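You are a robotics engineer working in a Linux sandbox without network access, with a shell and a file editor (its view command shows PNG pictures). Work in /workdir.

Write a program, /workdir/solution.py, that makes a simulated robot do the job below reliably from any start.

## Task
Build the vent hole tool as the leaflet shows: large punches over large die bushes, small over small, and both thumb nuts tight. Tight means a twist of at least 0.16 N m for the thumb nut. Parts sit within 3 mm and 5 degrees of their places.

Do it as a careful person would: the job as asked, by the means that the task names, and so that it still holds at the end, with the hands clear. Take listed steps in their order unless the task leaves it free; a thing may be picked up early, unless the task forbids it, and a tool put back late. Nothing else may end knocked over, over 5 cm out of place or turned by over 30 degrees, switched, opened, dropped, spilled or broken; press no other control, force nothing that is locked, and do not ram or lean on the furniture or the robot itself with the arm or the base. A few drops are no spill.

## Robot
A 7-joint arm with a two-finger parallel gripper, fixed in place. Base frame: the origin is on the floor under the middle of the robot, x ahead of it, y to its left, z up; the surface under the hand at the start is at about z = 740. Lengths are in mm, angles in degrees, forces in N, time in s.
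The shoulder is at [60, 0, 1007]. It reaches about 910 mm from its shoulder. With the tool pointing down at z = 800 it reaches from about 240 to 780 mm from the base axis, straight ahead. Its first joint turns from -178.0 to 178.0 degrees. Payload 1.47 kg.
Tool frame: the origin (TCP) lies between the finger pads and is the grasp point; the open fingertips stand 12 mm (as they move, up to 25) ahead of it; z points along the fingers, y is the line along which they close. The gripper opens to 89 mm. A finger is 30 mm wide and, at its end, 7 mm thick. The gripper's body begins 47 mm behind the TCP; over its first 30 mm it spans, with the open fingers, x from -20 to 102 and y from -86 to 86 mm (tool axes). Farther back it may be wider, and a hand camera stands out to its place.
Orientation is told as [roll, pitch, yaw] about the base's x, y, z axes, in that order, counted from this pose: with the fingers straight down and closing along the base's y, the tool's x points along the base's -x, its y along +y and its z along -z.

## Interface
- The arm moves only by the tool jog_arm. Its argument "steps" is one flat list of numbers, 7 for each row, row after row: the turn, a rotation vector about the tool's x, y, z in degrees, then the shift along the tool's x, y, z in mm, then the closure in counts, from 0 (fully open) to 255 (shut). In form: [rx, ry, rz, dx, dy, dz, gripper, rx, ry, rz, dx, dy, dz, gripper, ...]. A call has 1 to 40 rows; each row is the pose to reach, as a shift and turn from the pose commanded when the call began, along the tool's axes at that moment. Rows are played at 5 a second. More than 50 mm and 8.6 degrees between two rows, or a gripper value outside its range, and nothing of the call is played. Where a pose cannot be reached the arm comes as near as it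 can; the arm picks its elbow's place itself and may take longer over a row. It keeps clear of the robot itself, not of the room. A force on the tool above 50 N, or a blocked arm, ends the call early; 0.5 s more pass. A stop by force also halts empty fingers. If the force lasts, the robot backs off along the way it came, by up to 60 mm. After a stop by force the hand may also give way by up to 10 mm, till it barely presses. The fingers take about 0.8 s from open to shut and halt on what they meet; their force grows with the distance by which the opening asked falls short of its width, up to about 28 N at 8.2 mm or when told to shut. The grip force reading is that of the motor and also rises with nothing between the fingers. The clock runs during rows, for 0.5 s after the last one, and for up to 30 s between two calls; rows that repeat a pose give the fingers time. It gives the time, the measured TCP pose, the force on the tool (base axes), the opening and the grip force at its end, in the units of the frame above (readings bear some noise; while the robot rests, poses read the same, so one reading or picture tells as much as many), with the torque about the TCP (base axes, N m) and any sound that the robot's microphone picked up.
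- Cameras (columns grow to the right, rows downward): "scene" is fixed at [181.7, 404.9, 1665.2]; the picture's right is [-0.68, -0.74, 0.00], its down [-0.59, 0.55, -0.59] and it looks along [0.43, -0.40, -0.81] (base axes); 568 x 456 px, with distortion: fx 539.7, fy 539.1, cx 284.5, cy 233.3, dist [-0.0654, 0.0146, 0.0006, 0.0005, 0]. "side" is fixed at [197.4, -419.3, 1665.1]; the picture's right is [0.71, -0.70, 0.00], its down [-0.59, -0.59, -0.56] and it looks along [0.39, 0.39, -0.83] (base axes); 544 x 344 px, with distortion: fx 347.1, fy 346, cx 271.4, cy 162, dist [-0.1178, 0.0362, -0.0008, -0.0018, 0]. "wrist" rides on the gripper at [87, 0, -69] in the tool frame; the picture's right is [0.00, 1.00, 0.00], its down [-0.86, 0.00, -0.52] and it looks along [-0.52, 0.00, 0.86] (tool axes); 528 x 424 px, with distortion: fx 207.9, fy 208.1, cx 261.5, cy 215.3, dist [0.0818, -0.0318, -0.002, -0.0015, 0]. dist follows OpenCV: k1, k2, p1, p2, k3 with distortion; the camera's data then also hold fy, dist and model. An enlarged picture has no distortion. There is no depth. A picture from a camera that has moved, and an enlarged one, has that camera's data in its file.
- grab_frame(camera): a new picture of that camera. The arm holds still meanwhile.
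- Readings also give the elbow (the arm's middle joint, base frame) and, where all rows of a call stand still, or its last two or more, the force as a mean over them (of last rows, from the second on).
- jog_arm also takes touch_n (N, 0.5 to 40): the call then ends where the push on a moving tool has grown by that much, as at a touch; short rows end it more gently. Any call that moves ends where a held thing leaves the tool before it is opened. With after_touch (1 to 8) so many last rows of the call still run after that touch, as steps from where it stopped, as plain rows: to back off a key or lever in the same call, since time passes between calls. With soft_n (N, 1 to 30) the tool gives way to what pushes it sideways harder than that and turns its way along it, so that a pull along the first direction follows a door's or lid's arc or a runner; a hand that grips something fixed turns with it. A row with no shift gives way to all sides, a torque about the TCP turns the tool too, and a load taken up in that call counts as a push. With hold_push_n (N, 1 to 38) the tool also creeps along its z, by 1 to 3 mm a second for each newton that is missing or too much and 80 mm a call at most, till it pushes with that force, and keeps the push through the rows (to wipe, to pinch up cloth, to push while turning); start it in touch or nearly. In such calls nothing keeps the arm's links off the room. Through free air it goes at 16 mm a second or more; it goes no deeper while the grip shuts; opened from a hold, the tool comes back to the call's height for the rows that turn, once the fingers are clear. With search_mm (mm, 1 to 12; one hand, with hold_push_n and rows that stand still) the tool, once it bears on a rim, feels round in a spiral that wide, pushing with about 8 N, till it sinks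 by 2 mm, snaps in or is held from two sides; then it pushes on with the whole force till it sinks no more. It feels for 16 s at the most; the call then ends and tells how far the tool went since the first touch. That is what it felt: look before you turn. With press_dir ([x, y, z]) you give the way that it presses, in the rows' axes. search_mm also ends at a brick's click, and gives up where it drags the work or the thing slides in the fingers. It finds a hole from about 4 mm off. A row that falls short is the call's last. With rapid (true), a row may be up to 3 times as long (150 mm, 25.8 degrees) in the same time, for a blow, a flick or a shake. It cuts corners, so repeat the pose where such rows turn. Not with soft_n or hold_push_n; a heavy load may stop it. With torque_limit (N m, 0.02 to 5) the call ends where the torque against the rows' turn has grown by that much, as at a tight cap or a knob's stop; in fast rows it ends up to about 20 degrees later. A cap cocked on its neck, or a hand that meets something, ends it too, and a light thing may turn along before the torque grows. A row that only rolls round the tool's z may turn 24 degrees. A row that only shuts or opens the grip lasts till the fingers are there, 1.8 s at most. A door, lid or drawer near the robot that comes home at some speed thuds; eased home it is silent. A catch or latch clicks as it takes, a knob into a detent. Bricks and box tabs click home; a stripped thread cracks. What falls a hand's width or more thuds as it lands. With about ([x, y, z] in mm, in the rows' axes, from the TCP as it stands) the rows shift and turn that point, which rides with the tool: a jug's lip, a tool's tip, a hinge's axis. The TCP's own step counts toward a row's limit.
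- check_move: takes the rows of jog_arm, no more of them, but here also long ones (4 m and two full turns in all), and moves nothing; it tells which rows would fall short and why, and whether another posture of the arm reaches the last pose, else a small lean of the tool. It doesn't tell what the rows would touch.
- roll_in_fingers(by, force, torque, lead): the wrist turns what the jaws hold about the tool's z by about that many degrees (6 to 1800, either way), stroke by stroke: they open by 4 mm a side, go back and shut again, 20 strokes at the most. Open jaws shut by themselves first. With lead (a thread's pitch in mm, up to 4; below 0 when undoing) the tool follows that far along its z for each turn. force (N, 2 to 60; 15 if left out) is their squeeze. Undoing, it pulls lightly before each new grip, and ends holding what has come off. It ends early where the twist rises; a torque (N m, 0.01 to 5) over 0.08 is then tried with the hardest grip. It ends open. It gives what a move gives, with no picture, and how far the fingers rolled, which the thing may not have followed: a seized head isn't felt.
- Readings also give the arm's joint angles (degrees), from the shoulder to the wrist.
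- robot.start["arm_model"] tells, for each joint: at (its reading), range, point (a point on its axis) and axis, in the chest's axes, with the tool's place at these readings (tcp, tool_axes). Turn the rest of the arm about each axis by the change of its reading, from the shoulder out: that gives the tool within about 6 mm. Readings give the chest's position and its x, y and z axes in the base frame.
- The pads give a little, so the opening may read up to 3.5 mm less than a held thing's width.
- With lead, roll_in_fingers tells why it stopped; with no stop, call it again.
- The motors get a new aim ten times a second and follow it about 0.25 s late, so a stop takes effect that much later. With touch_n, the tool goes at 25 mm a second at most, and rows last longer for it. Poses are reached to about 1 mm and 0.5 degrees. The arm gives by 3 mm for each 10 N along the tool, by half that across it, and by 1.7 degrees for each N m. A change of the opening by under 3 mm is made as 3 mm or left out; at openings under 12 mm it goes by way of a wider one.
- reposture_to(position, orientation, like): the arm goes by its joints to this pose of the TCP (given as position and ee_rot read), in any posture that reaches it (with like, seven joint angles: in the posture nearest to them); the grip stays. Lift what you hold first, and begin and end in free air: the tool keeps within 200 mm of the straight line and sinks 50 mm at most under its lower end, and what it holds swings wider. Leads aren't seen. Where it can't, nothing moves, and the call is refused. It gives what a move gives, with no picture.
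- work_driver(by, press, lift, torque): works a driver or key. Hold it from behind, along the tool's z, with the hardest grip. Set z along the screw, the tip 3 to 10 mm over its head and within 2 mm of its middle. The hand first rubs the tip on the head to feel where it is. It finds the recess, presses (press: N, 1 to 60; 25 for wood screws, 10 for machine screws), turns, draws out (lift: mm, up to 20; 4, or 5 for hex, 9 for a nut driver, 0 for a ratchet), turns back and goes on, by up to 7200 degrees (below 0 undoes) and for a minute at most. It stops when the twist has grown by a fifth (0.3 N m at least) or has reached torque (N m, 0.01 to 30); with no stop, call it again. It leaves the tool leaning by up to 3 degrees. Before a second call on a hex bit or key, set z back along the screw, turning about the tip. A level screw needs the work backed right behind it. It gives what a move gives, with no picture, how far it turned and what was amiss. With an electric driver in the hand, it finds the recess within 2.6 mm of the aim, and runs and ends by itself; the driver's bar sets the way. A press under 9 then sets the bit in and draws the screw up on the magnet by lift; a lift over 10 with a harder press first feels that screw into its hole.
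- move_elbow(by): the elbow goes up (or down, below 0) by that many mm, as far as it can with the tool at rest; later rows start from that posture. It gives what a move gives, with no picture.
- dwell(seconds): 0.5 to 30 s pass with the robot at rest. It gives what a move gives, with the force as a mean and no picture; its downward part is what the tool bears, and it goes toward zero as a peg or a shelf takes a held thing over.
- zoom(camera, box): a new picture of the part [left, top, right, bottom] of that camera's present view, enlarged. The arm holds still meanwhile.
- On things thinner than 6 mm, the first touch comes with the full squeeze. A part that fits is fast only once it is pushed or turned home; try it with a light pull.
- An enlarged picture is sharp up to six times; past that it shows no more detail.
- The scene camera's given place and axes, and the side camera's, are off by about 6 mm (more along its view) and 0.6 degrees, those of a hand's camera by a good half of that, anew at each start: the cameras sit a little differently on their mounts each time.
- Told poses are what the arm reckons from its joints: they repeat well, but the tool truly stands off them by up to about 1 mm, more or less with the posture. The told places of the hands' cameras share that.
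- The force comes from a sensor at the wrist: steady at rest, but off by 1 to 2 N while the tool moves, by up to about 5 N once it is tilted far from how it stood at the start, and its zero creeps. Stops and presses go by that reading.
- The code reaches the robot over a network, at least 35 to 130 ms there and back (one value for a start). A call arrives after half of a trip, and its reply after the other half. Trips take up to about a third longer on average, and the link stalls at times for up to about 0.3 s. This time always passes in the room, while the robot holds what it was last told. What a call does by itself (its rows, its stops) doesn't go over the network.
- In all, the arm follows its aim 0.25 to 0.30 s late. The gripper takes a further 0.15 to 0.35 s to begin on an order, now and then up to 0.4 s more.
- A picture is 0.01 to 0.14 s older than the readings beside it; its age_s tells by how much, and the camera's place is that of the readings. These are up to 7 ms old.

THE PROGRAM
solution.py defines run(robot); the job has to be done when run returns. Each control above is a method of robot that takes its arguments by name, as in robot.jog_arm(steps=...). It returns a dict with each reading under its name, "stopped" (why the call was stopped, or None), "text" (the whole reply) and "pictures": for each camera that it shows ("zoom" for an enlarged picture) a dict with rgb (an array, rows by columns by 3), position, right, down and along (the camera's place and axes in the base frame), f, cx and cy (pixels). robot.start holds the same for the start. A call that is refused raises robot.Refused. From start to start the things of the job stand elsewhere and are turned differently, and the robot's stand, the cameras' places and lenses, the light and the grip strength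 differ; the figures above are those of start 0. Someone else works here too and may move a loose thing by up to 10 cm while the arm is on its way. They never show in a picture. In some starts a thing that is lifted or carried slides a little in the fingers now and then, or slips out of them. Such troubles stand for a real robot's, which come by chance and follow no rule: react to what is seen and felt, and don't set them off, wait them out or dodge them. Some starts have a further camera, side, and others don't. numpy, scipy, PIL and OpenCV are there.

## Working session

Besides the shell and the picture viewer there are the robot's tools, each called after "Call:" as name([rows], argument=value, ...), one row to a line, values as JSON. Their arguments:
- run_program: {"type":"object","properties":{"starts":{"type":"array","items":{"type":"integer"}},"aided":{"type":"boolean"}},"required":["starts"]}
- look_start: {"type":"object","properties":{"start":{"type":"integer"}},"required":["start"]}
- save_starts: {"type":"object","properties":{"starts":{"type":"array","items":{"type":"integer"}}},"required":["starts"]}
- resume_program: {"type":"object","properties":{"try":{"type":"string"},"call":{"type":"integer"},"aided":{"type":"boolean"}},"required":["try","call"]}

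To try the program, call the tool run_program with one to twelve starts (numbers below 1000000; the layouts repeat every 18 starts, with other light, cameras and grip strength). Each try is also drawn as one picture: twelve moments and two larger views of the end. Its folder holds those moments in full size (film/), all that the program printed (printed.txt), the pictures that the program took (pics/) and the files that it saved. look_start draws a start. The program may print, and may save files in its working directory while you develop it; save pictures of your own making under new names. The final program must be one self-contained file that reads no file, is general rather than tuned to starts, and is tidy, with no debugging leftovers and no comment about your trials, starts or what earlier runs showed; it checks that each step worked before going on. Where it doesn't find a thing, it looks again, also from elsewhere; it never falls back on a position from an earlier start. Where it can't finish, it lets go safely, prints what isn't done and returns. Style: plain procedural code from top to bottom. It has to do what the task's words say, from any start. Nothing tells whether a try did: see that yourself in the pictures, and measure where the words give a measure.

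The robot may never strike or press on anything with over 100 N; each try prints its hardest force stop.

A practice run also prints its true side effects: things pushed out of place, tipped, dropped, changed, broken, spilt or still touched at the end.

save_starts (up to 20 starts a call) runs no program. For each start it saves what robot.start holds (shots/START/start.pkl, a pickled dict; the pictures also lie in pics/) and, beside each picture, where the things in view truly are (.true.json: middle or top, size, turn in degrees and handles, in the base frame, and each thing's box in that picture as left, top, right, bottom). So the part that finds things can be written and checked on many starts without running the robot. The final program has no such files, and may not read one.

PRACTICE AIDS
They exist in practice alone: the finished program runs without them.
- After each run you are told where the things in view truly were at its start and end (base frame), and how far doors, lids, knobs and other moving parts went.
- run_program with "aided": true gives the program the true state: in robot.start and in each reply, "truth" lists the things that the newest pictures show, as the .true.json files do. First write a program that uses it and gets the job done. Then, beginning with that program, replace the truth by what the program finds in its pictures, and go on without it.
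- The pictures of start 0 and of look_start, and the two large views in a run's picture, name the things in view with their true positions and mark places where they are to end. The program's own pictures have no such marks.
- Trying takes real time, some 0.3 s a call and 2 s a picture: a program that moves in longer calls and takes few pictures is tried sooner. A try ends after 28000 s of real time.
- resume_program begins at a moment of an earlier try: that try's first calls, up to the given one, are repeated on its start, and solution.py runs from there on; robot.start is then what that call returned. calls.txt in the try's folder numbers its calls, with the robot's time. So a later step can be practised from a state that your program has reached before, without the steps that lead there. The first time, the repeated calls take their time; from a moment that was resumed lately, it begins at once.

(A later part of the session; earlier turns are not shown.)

Call:
run_program(starts=[60,61,62,63,64,65,66,67,68,69,70,71])

```text
start 60: the program ran to its end; ended at 1627 s after 820 calls; force stops 0; side effects: none; picture: runs/027_start60/film.png
truly, at the start (base frame, mm): large die bush middle [415.0, 306.0, 751.0], turned 28.0 degrees; large spring sleeve middle [762.0, -235.0, 751.0], turned -3.0 degrees; large punch middle [501.0, -272.0, 760.0], turned -67.0 degrees; small die bush middle [485.0, 541.0, 751.0], turned -63.0 degrees; small spring sleeve middle [630.0, 148.0, 751.0], turned 73.0 degrees; small punch middle [541.0, -171.0, 760.0], turned 0.0 degrees; large die bush middle [505.0, 208.0, 751.0], turned -155.0 degrees; large spring sleeve middle [605.0, -93.0, 751.0], turned -137.0 degrees; large punch middle [546.0, -342.0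, 760.0], turned -125.0 degrees; small die bush middle [549.0, 278.0, 751.0], turned -157.0 degrees; small spring sleeve middle [553.0, -86.0, 751.0], turned -160.0 degrees; small punch middle [801.0, -280.0, 760.0], turned 144.0 degrees; punch guide middle [574.0, 425.0, 746.0], turned -78.0 degrees; striker bar middle [733.0, 442.0, 745.0], turned -81.0 degrees; brass spacer middle [627.0, -33.0, 747.0], turned 18.0 degrees; buffer ring middle [491.0, -58.0, 744.0], turned -93.0 degrees
truly, at the end (base frame, mm): large die bush middle [560.0, 84.0, 761.0], turned -119.0 degrees; large spring sleeve middle [560.0, 150.0, 796.0], turned -165.0 degrees; large punch middle [561.0, 84.0, 796.0], turned 25.0 degrees; small die bush middle [560.0, 116.0, 761.0], turned 156.0 degrees; small spring sleeve middle [560.0, 50.0, 796.0], turned 133.0 degrees; small punch middle [560.0, 50.0, 796.0], turned 79.0 degrees; large die bush middle [560.0, 150.0, 761.0], turned 127.0 degrees; large spring sleeve middle [560.0, 84.0, 796.0], turned -60.0 degrees; large punch middle [560.0, 150.0, 796.0], turned -55.0 degrees; small die bush middle [560.0, 50.0, 761.0], turned -96.0 degrees; small spring sleeve middle [560.0, 116.0, 796.0], turned -60.0 degrees; small punch middle [561.0, 116.0, 796.0], turned -124.0 degrees; punch guide middle [560.0, 100.0, 782.0], turned -90.0 degrees; striker bar middle [560.0, 100.0, 822.0], turned 90.0 degrees; brass spacer middle [560.0, 16.0, 769.0], turned 25.0 degrees; buffer ring middle [560.0, 184.0, 831.0], turned -63.0 degrees
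mem 340 built 20 surveys 5 t 1627.3

start 61: the program ran to its end; ended at 1465 s after 752 calls; force stops 0; side effects: none; picture: runs/027_start61/film.png
truly, at the start (base frame, mm): large die bush middle [621.0, 188.0, 751.0], turned 0.0 degrees; large spring sleeve middle [442.0, 43.0, 751.0], turned 127.0 degrees; large punch middle [504.0, -315.0, 760.0], turned 68.0 degrees; small die bush middle [614.0, 300.0, 751.0], turned -42.0 degrees; small spring sleeve middle [399.0, -3.0, 751.0], turned -74.0 degrees; small punch middle [623.0, -248.0, 760.0], turned -50.0 degrees; large die bush middle [555.0, 54.0, 751.0], turned -128.0 degrees; large spring sleeve middle [557.0, -392.0, 751.0], turned -64.0 degrees; large punch middle [498.0, -161.0, 760.0], turned -113.0 degrees; small die bush middle [482.0, 38.0, 751.0], turned -179.0 degrees; small spring sleeve middle [725.0, -50.0, 751.0], turned 16.0 degrees; small punch middle [690.0, -52.0, 760.0], turned 163.0 degrees; punch guide middle [470.0, 449.0, 746.0], turned -75.0 degrees; striker bar middle [697.0, 363.0, 745.0], turned 108.0 degrees; brass spacer middle [551.0, 4.0, 747.0], turned -78.0 degrees; buffer ring middle [533.0, 200.0, 744.0], turned 110.0 degrees
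truly, at the end (base frame, mm): large die bush middle [610.0, 34.0, 761.0], turned 31.0 degrees; large spring sleeve middle [611.0, 100.0, 796.0], turned 46.0 degrees; large punch middle [610.0, 34.0, 796.0], turned 169.0 degrees; small die bush middle [610.0, 0.0, 761.0], turned 19.0 degrees; small punch middle [610.0, 66.0, 796.0], turned -79.0 degrees; large die bush middle [610.0, 100.0, 761.0], turned 137.0 degrees; large spring sleeve middle [610.0, 34.0, 796.0], turned 41.0 degrees; large punch middle [610.0, 100.0, 796.0], turned -153.0 degrees; small die bush middle [610.0, 66.0, 761.0], turned 113.0 degrees; small spring sleeve middle [610.0, -1.0, 796.0], turned 81.0 degrees; small punch middle [610.0, -1.0, 796.0], turned 115.0 degrees; punch guide middle [610.0, 50.0, 782.0], turned -90.0 degrees; striker bar middle [610.0, 49.0, 822.0], turned 90.0 degrees; brass spacer middle [610.0, 134.0, 769.0], turned -58.0 degrees; buffer ring middle [610.0, 134.0, 831.0], turned -58.0 degrees; brass spacer middle [610.0, -34.0, 769.0], turned 177.0 degrees
mem 346 built 20 surveys 6 t 1464.7

start 62: the program ran to its end; ended at 1184 s after 594 calls; force stops 0; side effects: none; picture: runs/027_start62/film.png
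truly, at the start (base frame, mm): large die bush middle [507.0, 307.0, 751.0], turned 175.0 degrees; large spring sleeve middle [443.0, 152.0, 751.0], turned -40.0 degrees; large punch middle [635.0, 306.0, 760.0], turned -151.0 degrees; small die bush middle [645.0, 398.0, 751.0], turned 178.0 degrees; small spring sleeve middle [631.0, 196.0, 751.0], turned -150.0 degrees; small punch middle [687.0, 308.0, 760.0], turned 40.0 degrees; large die bush middle [725.0, 547.0, 751.0], turned -171.0 degrees; large spring sleeve middle [770.0, 40.0, 751.0], turned 20.0 degrees; large punch middle [729.0, -24.0, 760.0], turned -102.0 degrees; small die bush middle [528.0, 732.0, 751.0], turned -155.0 degrees; small spring sleeve middle [495.0, 33.0, 751.0], turned -30.0 degrees; small punch middle [536.0, 8.0, 760.0], turned -117.0 degrees; punch guide middle [456.0, 534.0, 746.0], turned -102.0 degrees; striker bar middle [602.0, 605.0, 745.0], turned -90.0 degrees; brass spacer middle [616.0, 116.0, 747.0], turned 14.0 degrees; buffer ring middle [658.0, 239.0, 744.0], turned -73.0 degrees
truly, at the end (base frame, mm): large die bush middle [560.0, 284.0, 761.0], turned -107.0 degrees; large spring sleeve middle [560.0, 350.0, 796.0], turned -128.0 degrees; large punch middle [560.0, 350.0, 796.0], turned 121.0 degrees; small die bush middle [560.0, 250.0, 761.0], turned -126.0 degrees; small spring sleeve middle [560.0, 250.0, 796.0], turned -86.0 degrees; small punch middle [560.0, 316.0, 796.0], turned 88.0 degrees; large die bush middle [560.0, 350.0, 761.0], turned 67.0 degrees; large spring sleeve middle [560.0, 284.0, 796.0], turned 83.0 degrees; large punch middle [560.0, 284.0, 796.0], turned -40.0 degrees; small spring sleeve middle [560.0, 316.0, 796.0],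 turned -124.0 degrees; small punch middle [560.0, 250.0, 796.0], turned -58.0 degrees; punch guide middle [560.0, 300.0, 782.0], turned -90.0 degrees; striker bar middle [560.0, 300.0, 822.0], turned -90.0 degrees; brass spacer middle [560.0, 216.0, 769.0], turned 20.0 degrees; buffer ring middle [560.0, 384.0, 831.0], turned 2.0 degrees; brass spacer middle [560.0, 384.0, 769.0], turned -178.0 degrees
mem 328 built 20 surveys 3 t 1183.7

start 63: the program ran to its end; ended at 1286 s after 759 calls; force stops 0; side effects: none; picture: runs/027_start63/film.png
truly, at the start (base frame, mm): large die bush middle [594.0, 20.0, 751.0], turned -65.0 degrees; large spring sleeve middle [627.0, 157.0, 751.0], turned 114.0 degrees; large punch middle [388.0, -253.0, 760.0], turned -167.0 degrees; small die bush middle [405.0, 264.0, 751.0], turned -145.0 degrees; small spring sleeve middle [794.0, -118.0, 751.0], turned -132.0 degrees; small punch middle [489.0, -270.0, 760.0], turned -117.0 degrees; large die bush middle [426.0, 580.0, 751.0], turned 149.0 degrees; large spring sleeve middle [556.0, 62.0, 751.0], turned 90.0 degrees; large punch middle [677.0, 194.0, 760.0], turned 149.0 degrees; small die bush middle [484.0, 421.0, 751.0], turned -146.0 degrees; small spring sleeve middle [524.0, -71.0, 751.0], turned 64.0 degrees; small punch middle [515.0, 59.0, 760.0], turned -167.0 degrees; punch guide middle [589.0, 553.0, 746.0], turned -76.0 degrees; striker bar middle [725.0, 462.0, 745.0], turned -76.0 degrees; brass spacer middle [438.0, 196.0, 747.0], turned -11.0 degrees; buffer ring middle [808.0, -72.0, 744.0], turned 41.0 degrees
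truly, at the end (base frame, mm): large die bush middle [561.0, 250.0, 761.0], turned -161.0 degrees; large spring sleeve middle [560.0, 184.0, 796.0], turned -176.0 degrees; large punch middle [560.0, 184.0, 796.0], turned -69.0 degrees; small die bush middle [560.0, 216.0, 761.0], turned 88.0 degrees; small spring sleeve middle [560.0, 150.0, 796.0], turned -55.0 degrees; small punch middle [560.0, 150.0, 796.0], turned -32.0 degrees; large die bush middle [561.0, 184.0, 761.0], turned 159.0 degrees; large spring sleeve middle [560.0, 250.0, 796.0], turned 99.0 degrees; large punch middle [560.0, 250.0, 796.0], turned 73.0 degrees; small die bush middle [560.0, 149.0, 761.0], turned -100.0 degrees; small spring sleeve middle [559.0, 216.0, 796.0], turned 163.0 degrees; small punch middle [560.0, 216.0, 796.0], turned -99.0 degrees; punch guide middle [560.0, 200.0, 782.0], turned -90.0 degrees; striker bar middle [615.0, 379.0, 757.0], turned -48.0 degrees; brass spacer middle [560.0, 116.0, 769.0], turned -21.0 degrees; buffer ring middle [808.0, -72.0, 744.0], turned 41.0 degrees
Not done: striker bar, buffer ring, buffer ring, thumb nut, thumb nut
mem 332 built 15 surveys 9 t 1286.0

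start 64: the program ran to its end; ended at 1861 s after 1011 calls; force stops 0; side effects: none; picture: runs/027_start64/film.png
truly, at the start (base frame, mm): large die bush middle [614.0, 277.0, 751.0], turned -95.0 degrees; large spring sleeve middle [574.0, -102.0, 751.0], turned -14.0 degrees; large punch middle [552.0, 2.0, 760.0], turned 113.0 degrees; small die bush middle [348.0, 589.0, 751.0], turned 115.0 degrees; small spring sleeve middle [629.0, 176.0, 751.0], turned -42.0 degrees; small punch middle [672.0, 5.0, 760.0], turned 173.0 degrees; large die bush middle [615.0, 604.0, 751.0], turned -143.0 degrees; large spring sleeve middle [521.0, -214.0, 751.0], turned -161.0 degrees; large punch middle [563.0, -222.0, 760.0], turned -147.0 degrees; small die bush middle [475.0, 408.0, 751.0], turned 17.0 degrees; small spring sleeve middle [556.0, 39.0, 751.0], turned 3.0 degrees; small punch middle [529.0, -112.0, 760.0], turned 3.0 degrees; punch guide middle [609.0, 465.0, 746.0], turned -98.0 degrees; striker bar middle [718.0, 434.0, 745.0], turned -114.0 degrees; brass spacer middle [375.0, 531.0, 747.0], turned -156.0 degrees; buffer ring middle [495.0, -75.0, 744.0], turned -102.0 degrees
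truly, at the end (base frame, mm): large die bush middle [560.0, 184.0, 761.0], turned -54.0 degrees; large spring sleeve middle [560.0, 185.0, 796.0], turned 65.0 degrees; large punch middle [560.0, 251.0, 796.0], turned -84.0 degrees; small die bush middle [560.0, 216.0, 761.0], turned -126.0 degrees; small spring sleeve middle [560.0, 151.0, 796.0], turned 0.0 degrees; small punch middle [560.0, 217.0, 796.0], turned -113.0 degrees; large die bush middle [560.0, 250.0, 761.0], turned 80.0 degrees; large spring sleeve middle [560.0, 250.0, 796.0], turned 145.0 degrees; large punch middle [560.0, 185.0, 796.0], turned -63.0 degrees; small die bush middle [560.0, 150.0, 761.0], turned 63.0 degrees; small spring sleeve middle [560.0, 217.0, 796.0], turned 151.0 degrees; small punch middle [560.0, 151.0, 796.0], turned 76.0 degrees; punch guide middle [560.0, 200.0, 782.0], turned -90.0 degrees; striker bar middle [560.0, 200.0, 822.0], turned -90.0 degrees; brass spacer middle [560.0, 116.0, 769.0], turned 157.0 degrees; buffer ring middle [560.0, 116.0, 831.0], turned -80.0 degrees
mem 340 built 20 surveys 12 t 1861.3

start 65: the program ran to its end; ended at 1497 s after 768 calls; force stops 0; side effects: none; picture: runs/027_start65/film.png
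truly, at the start (base frame, mm): large die bush middle [500.0, 378.0, 751.0], turned 171.0 degrees; large spring sleeve middle [710.0, -1.0, 751.0], turned 164.0 degrees; large punch middle [519.0, -112.0, 760.0], turned 99.0 degrees; small die bush middle [554.0, 28.0, 751.0], turned 157.0 degrees; small spring sleeve middle [741.0, -55.0, 751.0], turned 160.0 degrees; small punch middle [805.0, -163.0, 760.0], turned 20.0 degrees; large die bush middle [762.0, 171.0, 751.0], turned 129.0 degrees; large spring sleeve middle [785.0, -53.0, 751.0], turned 10.0 degrees; large punch middle [565.0, -375.0, 760.0], turned -164.0 degrees; small die bush middle [638.0, 168.0, 751.0], turned -65.0 degrees; small spring sleeve middle [616.0, -101.0, 751.0], turned -57.0 degrees; small punch middle [709.0, 46.0, 760.0], turned 98.0 degrees; punch guide middle [576.0, 432.0, 746.0], turned 86.0 degrees; striker bar middle [799.0, 397.0, 745.0], turned -75.0 degrees; brass spacer middle [601.0, 242.0, 747.0], turned 95.0 degrees; buffer ring middle [664.0, 57.0, 744.0], turned 154.0 degrees
truly, at the end (base frame, mm): large die bush middle [610.0, 100.0, 761.0], turned 40.0 degrees; large spring sleeve middle [610.0, 34.0, 796.0], turned -128.0 degrees; large punch middle [610.0, 100.0, 796.0], turned 53.0 degrees; small die bush middle [610.0, 66.0, 761.0], turned 63.0 degrees; small spring sleeve middle [610.0, 0.0, 796.0], turned -127.0 degrees; small punch middle [610.0, 66.0, 796.0], turned -4.0 degrees; large die bush middle [610.0, 33.0, 761.0], turned 70.0 degrees; large spring sleeve middle [610.0, 100.0, 796.0], turned -62.0 degrees; large punch middle [610.0, 34.0, 796.0], turned -67.0 degrees; small die bush middle [610.0, 0.0, 761.0], turned -96.0 degrees;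 small spring sleeve middle [610.0, 66.0, 796.0], turned 113.0 degrees; small punch middle [610.0, 0.0, 796.0], turned 147.0 degrees; punch guide middle [610.0, 50.0, 782.0], turned -90.0 degrees; striker bar middle [610.0, 50.0, 822.0], turned -90.0 degrees; brass spacer middle [610.0, -34.0, 769.0], turned 74.0 degrees; buffer ring middle [610.0, -34.0, 831.0], turned 154.0 degrees
mem 344 built 20 surveys 6 t 1496.7

start 66: the program ran to its end; ended at 1885 s after 1087 calls; force stops 0; side effects: none; picture: runs/027_start66/film.png
truly, at the start (base frame, mm): large die bush middle [541.0, 176.0, 751.0], turned 179.0 degrees; large spring sleeve middle [498.0, -384.0, 751.0], turned 92.0 degrees; large punch middle [649.0, -121.0, 760.0], turned 112.0 degrees; small die bush middle [710.0, 28.0, 751.0], turned 78.0 degrees; small spring sleeve middle [599.0, -499.0, 751.0], turned -107.0 degrees; small punch middle [461.0, -307.0, 760.0], turned -166.0 degrees; large die bush middle [416.0, 135.0, 751.0], turned 118.0 degrees; large spring sleeve middle [757.0, -358.0, 751.0], turned -17.0 degrees; large punch middle [790.0, -246.0, 760.0], turned -178.0 degrees; small die bush middle [442.0, 44.0, 751.0], turned -11.0 degrees; small spring sleeve middle [545.0, -194.0, 751.0], turned 131.0 degrees; small punch middle [755.0, -72.0, 760.0], turned 179.0 degrees; punch guide middle [634.0, 308.0, 746.0], turned -91.0 degrees; striker bar middle [709.0, 315.0, 745.0], turned -81.0 degrees; brass spacer middle [506.0, 340.0, 747.0], turned -39.0 degrees; buffer ring middle [446.0, -79.0, 744.0], turned -70.0 degrees
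truly, at the end (base frame, mm): large die bush middle [560.0, -16.0, 761.0], turned 98.0 degrees; large spring sleeve middle [561.0, -16.0, 796.0], turned 66.0 degrees; large punch middle [560.0, 50.0, 796.0], turned -11.0 degrees; small die bush middle [559.0, -50.0, 761.0], turned 164.0 degrees; small spring sleeve middle [561.0, 16.0, 796.0], turned -128.0 degrees; small punch middle [561.0, -50.0, 796.0], turned 179.0 degrees; large die bush middle [560.0, 49.0, 761.0], turned 8.0 degrees; large spring sleeve middle [560.0, 50.0, 796.0], turned -79.0 degrees; large punch middle [561.0, -16.0, 796.0], turned 141.0 degrees; small die bush middle [560.0, 15.0, 761.0], turned -100.0 degrees; small spring sleeve middle [561.0, -50.0, 796.0], turned -140.0 degrees; small punch middle [561.0, 16.0, 796.0], turned 92.0 degrees; punch guide middle [560.0, 0.0, 782.0], turned -90.0 degrees; striker bar middle [635.0, 91.0, 751.0], turned -90.0 degrees; brass spacer middle [560.0, -84.0, 769.0], turned -77.0 degrees; buffer ring middle [446.0, -79.0, 744.0], turned -70.0 degrees
Not done: striker bar, buffer ring, buffer ring, thumb nut, thumb nut
mem 341 built 15 surveys 10 t 1885.3

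start 67: the program ran to its end; ended at 1409 s after 755 calls; force stops 0; side effects: none; picture: runs/027_start67/film.png
truly, at the start (base frame, mm): large die bush middle [676.0, -79.0, 751.0], turned -72.0 degrees; large spring sleeve middle [755.0, -175.0, 751.0], turned -20.0 degrees; large punch middle [621.0, 36.0, 760.0], turned 58.0 degrees; small die bush middle [366.0, -3.0, 751.0], turned -134.0 degrees; small spring sleeve middle [560.0, -196.0, 751.0], turned -136.0 degrees; small punch middle [646.0, -432.0, 760.0], turned -132.0 degrees; large die bush middle [539.0, 364.0, 751.0], turned 40.0 degrees; large spring sleeve middle [418.0, -343.0, 751.0], turned 77.0 degrees; large punch middle [386.0, -288.0, 760.0], turned -166.0 degrees; small die bush middle [505.0, 101.0, 751.0], turned -33.0 degrees; small spring sleeve middle [485.0, -213.0, 751.0], turned 33.0 degrees; small punch middle [493.0, -141.0, 760.0], turned 9.0 degrees; punch guide middle [453.0, 330.0, 746.0], turned -86.0 degrees; striker bar middle [659.0, 173.0, 745.0], turned -100.0 degrees; brass spacer middle [753.0, 147.0, 747.0], turned -25.0 degrees; buffer ring middle [668.0, 21.0, 744.0], turned -133.0 degrees
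truly, at the end (base frame, mm): large die bush middle [560.0, -16.0, 761.0], turned -132.0 degrees; large spring sleeve middle [560.0, -16.0, 796.0], turned -44.0 degrees; large punch middle [560.0, -16.0, 796.0], turned -6.0 degrees; small die bush middle [560.0, -50.0, 761.0], turned -43.0 degrees; small spring sleeve middle [559.0, -51.0, 796.0], turned -54.0 degrees; small punch middle [560.0, 15.0, 796.0], turned -20.0 degrees; large spring sleeve middle [560.0, 50.0, 796.0], turned 54.0 degrees; large punch middle [560.0, 50.0, 796.0], turned 175.0 degrees; small die bush middle [560.0, 15.0, 761.0], turned -142.0 degrees; small spring sleeve middle [560.0, 16.0, 796.0], turned -31.0 degrees; small punch middle [560.0, -51.0, 796.0], turned 80.0 degrees; punch guide middle [560.0, 0.0, 782.0], turned -90.0 degrees; striker bar middle [560.0, 0.0, 822.0], turned -90.0 degrees; brass spacer middle [560.0, -84.0, 769.0], turned -76.0 degrees; buffer ring middle [560.0, -84.0, 831.0], turned -143.0 degrees; brass spacer middle [560.0, 84.0, 769.0], turned 45.0 degrees
mem 334 built 20 surveys 7 t 1408.9

start 68: the program ran to its end; ended at 1047 s after 517 calls; force stops 0; side effects: none; picture: runs/027_start68/film.png
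truly, at the start (base frame, mm): large die bush middle [634.0, 79.0, 751.0], turned -4.0 degrees; large spring sleeve middle [457.0, -12.0, 751.0], turned 105.0 degrees; large punch middle [662.0, 120.0, 760.0], turned -93.0 degrees; small die bush middle [631.0, 322.0, 751.0], turned -180.0 degrees; small spring sleeve middle [612.0, 170.0, 751.0], turned 125.0 degrees; small punch middle [728.0, 93.0, 760.0], turned 33.0 degrees; large die bush middle [538.0, 366.0, 751.0], turned 5.0 degrees; large spring sleeve middle [586.0, -257.0, 751.0], turned -135.0 degrees; large punch middle [787.0, -182.0, 760.0], turned 79.0 degrees; small die bush middle [551.0, 423.0, 751.0], turned -87.0 degrees; small spring sleeve middle [633.0, 37.0, 751.0], turned 44.0 degrees; small punch middle [543.0, -171.0, 760.0], turned -163.0 degrees; punch guide middle [697.0, 520.0, 746.0], turned 46.0 degrees; striker bar middle [808.0, 370.0, 745.0], turned -171.0 degrees; brass spacer middle [486.0, -83.0, 747.0], turned 143.0 degrees; buffer ring middle [490.0, 249.0, 744.0], turned 175.0 degrees
truly, at the end (base frame, mm): large die bush middle [560.0, 84.0, 761.0], turned 63.0 degrees; large spring sleeve middle [560.0, 150.0, 796.0], turned 31.0 degrees; large punch middle [560.0, 150.0, 796.0], turned -51.0 degrees; small spring sleeve middle [560.0, 116.0, 796.0], turned -156.0 degrees; large die bush middle [561.0, 150.0, 761.0], turned -124.0 degrees; large spring sleeve middle [560.0, 84.0, 796.0], turned 4.0 degrees; large punch middle [560.0, 84.0, 796.0], turned 153.0 degrees; small punch middle [560.0, 50.0, 796.0], turned -91.0 degrees; punch guide middle [560.0, 100.0, 782.0], turned -90.0 degrees; striker bar middle [560.0, 100.0, 822.0], turned -90.0 degrees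; brass spacer middle [560.0, 184.0, 769.0], turned 171.0 degrees; buffer ring middle [560.0, 184.0, 831.0], turned 167.0 degrees; brass spacer middle [560.0, 16.0, 769.0], turned 105.0 degrees; buffer ring middle [560.0, 16.0, 831.0], turned 141.0 degrees; thumb nut middle [560.0, 184.0, 844.0], turned -49.0 degrees; thumb nut middle [560.0, 16.0, 844.0], turned -49.0 degrees
mem 322 built 20 surveys 2 t 1046.6

start 69: the program ran to its end; ended at 1344 s after 698 calls; force stops 0; side effects: none; picture: runs/027_start69/film.png
truly, at the start (base frame, mm): large die bush middle [639.0, 13.0, 751.0], turned -172.0 degrees; large spring sleeve middle [615.0, -116.0, 751.0], turned -17.0 degrees; large punch middle [678.0, -50.0, 760.0], turned 172.0 degrees; small die bush middle [565.0, 340.0, 751.0], turned -25.0 degrees; small spring sleeve middle [704.0, -123.0, 751.0], turned -115.0 degrees; small punch middle [461.0, -19.0, 760.0], turned -150.0 degrees; large die bush middle [720.0, 121.0, 751.0], turned 131.0 degrees; large spring sleeve middle [530.0, -119.0, 751.0], turned -72.0 degrees; large punch middle [531.0, -357.0, 760.0], turned 21.0 degrees; small die bush middle [654.0, 315.0, 751.0], turned 71.0 degrees; small spring sleeve middle [809.0, -307.0, 751.0], turned 8.0 degrees; small punch middle [628.0, -395.0, 760.0], turned 122.0 degrees; punch guide middle [428.0, 197.0, 746.0], turned 157.0 degrees; striker bar middle [606.0, 470.0, 745.0], turned -62.0 degrees; brass spacer middle [867.0, 306.0, 747.0], turned -114.0 degrees; buffer ring middle [649.0, 219.0, 744.0], turned -25.0 degrees
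truly, at the end (base frame, mm): large die bush middle [560.0, -16.0, 761.0], turned 126.0 degrees; large spring sleeve middle [560.0, 51.0, 796.0], turned 155.0 degrees; large punch middle [560.0, 51.0, 796.0], turned 117.0 degrees; small die bush middle [560.0, -50.0, 761.0], turned 31.0 degrees; small spring sleeve middle [560.0, 17.0, 796.0], turned -85.0 degrees; small punch middle [560.0, 17.0, 796.0], turned 145.0 degrees; large die bush middle [560.0, 50.0, 761.0], turned 30.0 degrees; large spring sleeve middle [559.0, -15.0, 796.0], turned -43.0 degrees; large punch middle [559.0, -15.0, 796.0], turned 0.0 degrees; small die bush middle [560.0, 16.0, 761.0], turned -46.0 degrees; small spring sleeve middle [559.0, -50.0, 796.0], turned 100.0 degrees; punch guide middle [560.0, 0.0, 782.0], turned -90.0 degrees; striker bar middle [560.0, 0.0, 822.0], turned -90.0 degrees; brass spacer middle [560.0, 84.0, 769.0], turned -42.0 degrees; buffer ring middle [560.0, 84.0, 831.0], turned -33.0 degrees; brass spacer middle [560.0, -84.0, 769.0], turned 171.0 degrees
mem 334 built 20 surveys 4 t 1343.8

start 70: the program ran to its end; ended at 1757 s after 1062 calls; force stops 0; side effects: none; picture: runs/027_start70/film.png
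truly, at the start (base frame, mm): large die bush middle [758.0, 79.0, 751.0], turned 161.0 degrees; large spring sleeve middle [454.0, -464.0, 751.0], turned 11.0 degrees; large punch middle [795.0, -79.0, 760.0], turned -16.0 degrees; small die bush middle [728.0, 157.0, 751.0], turned 127.0 degrees; small spring sleeve middle [539.0, -213.0, 751.0], turned -140.0 degrees; small punch middle [544.0, 89.0, 760.0], turned 89.0 degrees; large die bush middle [489.0, 364.0, 751.0], turned -35.0 degrees; large spring sleeve middle [615.0, -214.0, 751.0], turned -168.0 degrees; large punch middle [645.0, -287.0, 760.0], turned -162.0 degrees; small die bush middle [694.0, 81.0, 751.0], turned -169.0 degrees; small spring sleeve middle [674.0, -48.0, 751.0], turned 116.0 degrees; small punch middle [431.0, -115.0, 760.0], turned 28.0 degrees; punch guide middle [662.0, 269.0, 746.0], turned -86.0 degrees; striker bar middle [805.0, 332.0, 745.0], turned 49.0 degrees; brass spacer middle [572.0, 278.0, 747.0], turned 133.0 degrees; buffer ring middle [533.0, 161.0, 744.0], turned 72.0 degrees
truly, at the end (base frame, mm): large die bush middle [611.0, -16.0, 761.0], turned 95.0 degrees; large spring sleeve middle [610.0, 50.0, 796.0], turned -7.0 degrees; large punch middle [610.0, -16.0, 796.0], turned -69.0 degrees; small die bush middle [610.0, 16.0, 761.0], turned 23.0 degrees; small spring sleeve middle [609.0, -50.0, 796.0], turned 16.0 degrees; small punch middle [831.0, -44.0, 746.0], turned 164.0 degrees; large die bush middle [610.0, 50.0, 761.0], turned -163.0 degrees; large spring sleeve middle [610.0, -16.0, 796.0], turned 146.0 degrees; large punch middle [575.0, -208.0, 760.0], turned 115.0 degrees; small die bush middle [609.0, -50.0, 761.0], turned -93.0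 degrees; small spring sleeve middle [610.0, 15.0, 796.0], turned -10.0 degrees; small punch middle [610.0, -51.0, 796.0], turned 98.0 degrees; punch guide middle [610.0, 0.0, 782.0], turned -90.0 degrees; striker bar middle [805.0, 332.0, 745.0], turned 49.0 degrees; brass spacer middle [610.0, 84.0, 769.0], turned 14.0 degrees; buffer ring middle [533.0, 161.0, 744.0], turned 72.0 degrees
Not done: small punch, large punch, striker bar, buffer ring, buffer ring, thumb nut, thumb nut
mem 345 built 13 surveys 12 t 1757.0

start 71: the program ran to its end; ended at 1426 s after 750 calls; force stops 0; side effects: none; picture: runs/027_start71/film.png
truly, at the start (base frame, mm): large die bush middle [699.0, 176.0, 751.0], turned -119.0 degrees; large spring sleeve middle [728.0, 87.0, 751.0], turned 116.0 degrees; large punch middle [602.0, 59.0, 760.0], turned 4.0 degrees; small die bush middle [542.0, 336.0, 751.0], turned -4.0 degrees; small spring sleeve middle [756.0, -152.0, 751.0], turned 105.0 degrees; small punch middle [655.0, -370.0, 760.0], turned -93.0 degrees; large die bush middle [565.0, 426.0, 751.0], turned 25.0 degrees; large spring sleeve middle [506.0, -24.0, 751.0], turned -165.0 degrees; large punch middle [775.0, -318.0, 760.0], turned 96.0 degrees; small die bush middle [376.0, 230.0, 751.0], turned 3.0 degrees; small spring sleeve middle [614.0, 133.0, 751.0], turned 76.0 degrees; small punch middle [699.0, 30.0, 760.0], turned 23.0 degrees; punch guide middle [531.0, 562.0, 746.0], turned -133.0 degrees; striker bar middle [738.0, 509.0, 745.0], turned 102.0 degrees; brass spacer middle [602.0, 329.0, 747.0], turned -168.0 degrees; buffer ring middle [723.0, 337.0, 744.0], turned -99.0 degrees
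truly, at the end (base frame, mm): large die bush middle [560.0, 84.0, 761.0], turned -74.0 degrees; large spring sleeve middle [560.0, 150.0, 796.0], turned -11.0 degrees; large punch middle [560.0, 84.0, 796.0], turned 65.0 degrees; small die bush middle [560.0, 50.0, 761.0], turned 53.0 degrees; large die bush middle [560.0, 149.0, 761.0], turned -105.0 degrees; large spring sleeve middle [560.0, 84.0, 796.0], turned -109.0 degrees; large punch middle [560.0, 150.0, 796.0], turned 58.0 degrees; small die bush middle [560.0, 116.0, 761.0], turned -116.0 degrees; punch guide middle [560.0, 100.0, 782.0], turned -90.0 degrees; striker bar middle [560.0, 100.0, 822.0], turned 90.0 degrees; brass spacer middle [560.0, 16.0, 769.0], turned 159.0 degrees; buffer ring middle [560.0, 16.0, 831.0], turned -126.0 degrees; brass spacer middle [560.0, 184.0, 769.0], turned 31.0 degrees; buffer ring middle [560.0, 184.0, 831.0], turned 117.0 degrees; thumb nut middle [560.0, 184.0, 844.0], turned -174.0 degrees; thumb nut middle [560.0, 16.0, 844.0], turned -132.0 degrees
mem 333 built 20 surveys 5 t 1426.2
```

```bash
cd /workdir; ls runs | tail -20; wc -l src/*.py
```

```text
026_start52
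026_start53
026_start54
026_start55
026_start56
026_start57
026_start58
026_start59
027_start60
027_start61
027_start62
027_start63
027_start64
027_start65
027_start66
027_start67
027_start68
027_start69
027_start70
027_start71
    29 src/10_head.py
    49 src/12_parts.py
    20 src/15_shapes.py
   199 src/20_motion.py
   212 src/30_vision.py
   304 src/35_models.py
   240 src/40_find.py
   220 src/50_world.py
   115 src/60_hand.py
   420 src/70_pick.py
   229 src/80_build.py
  2037 total
```

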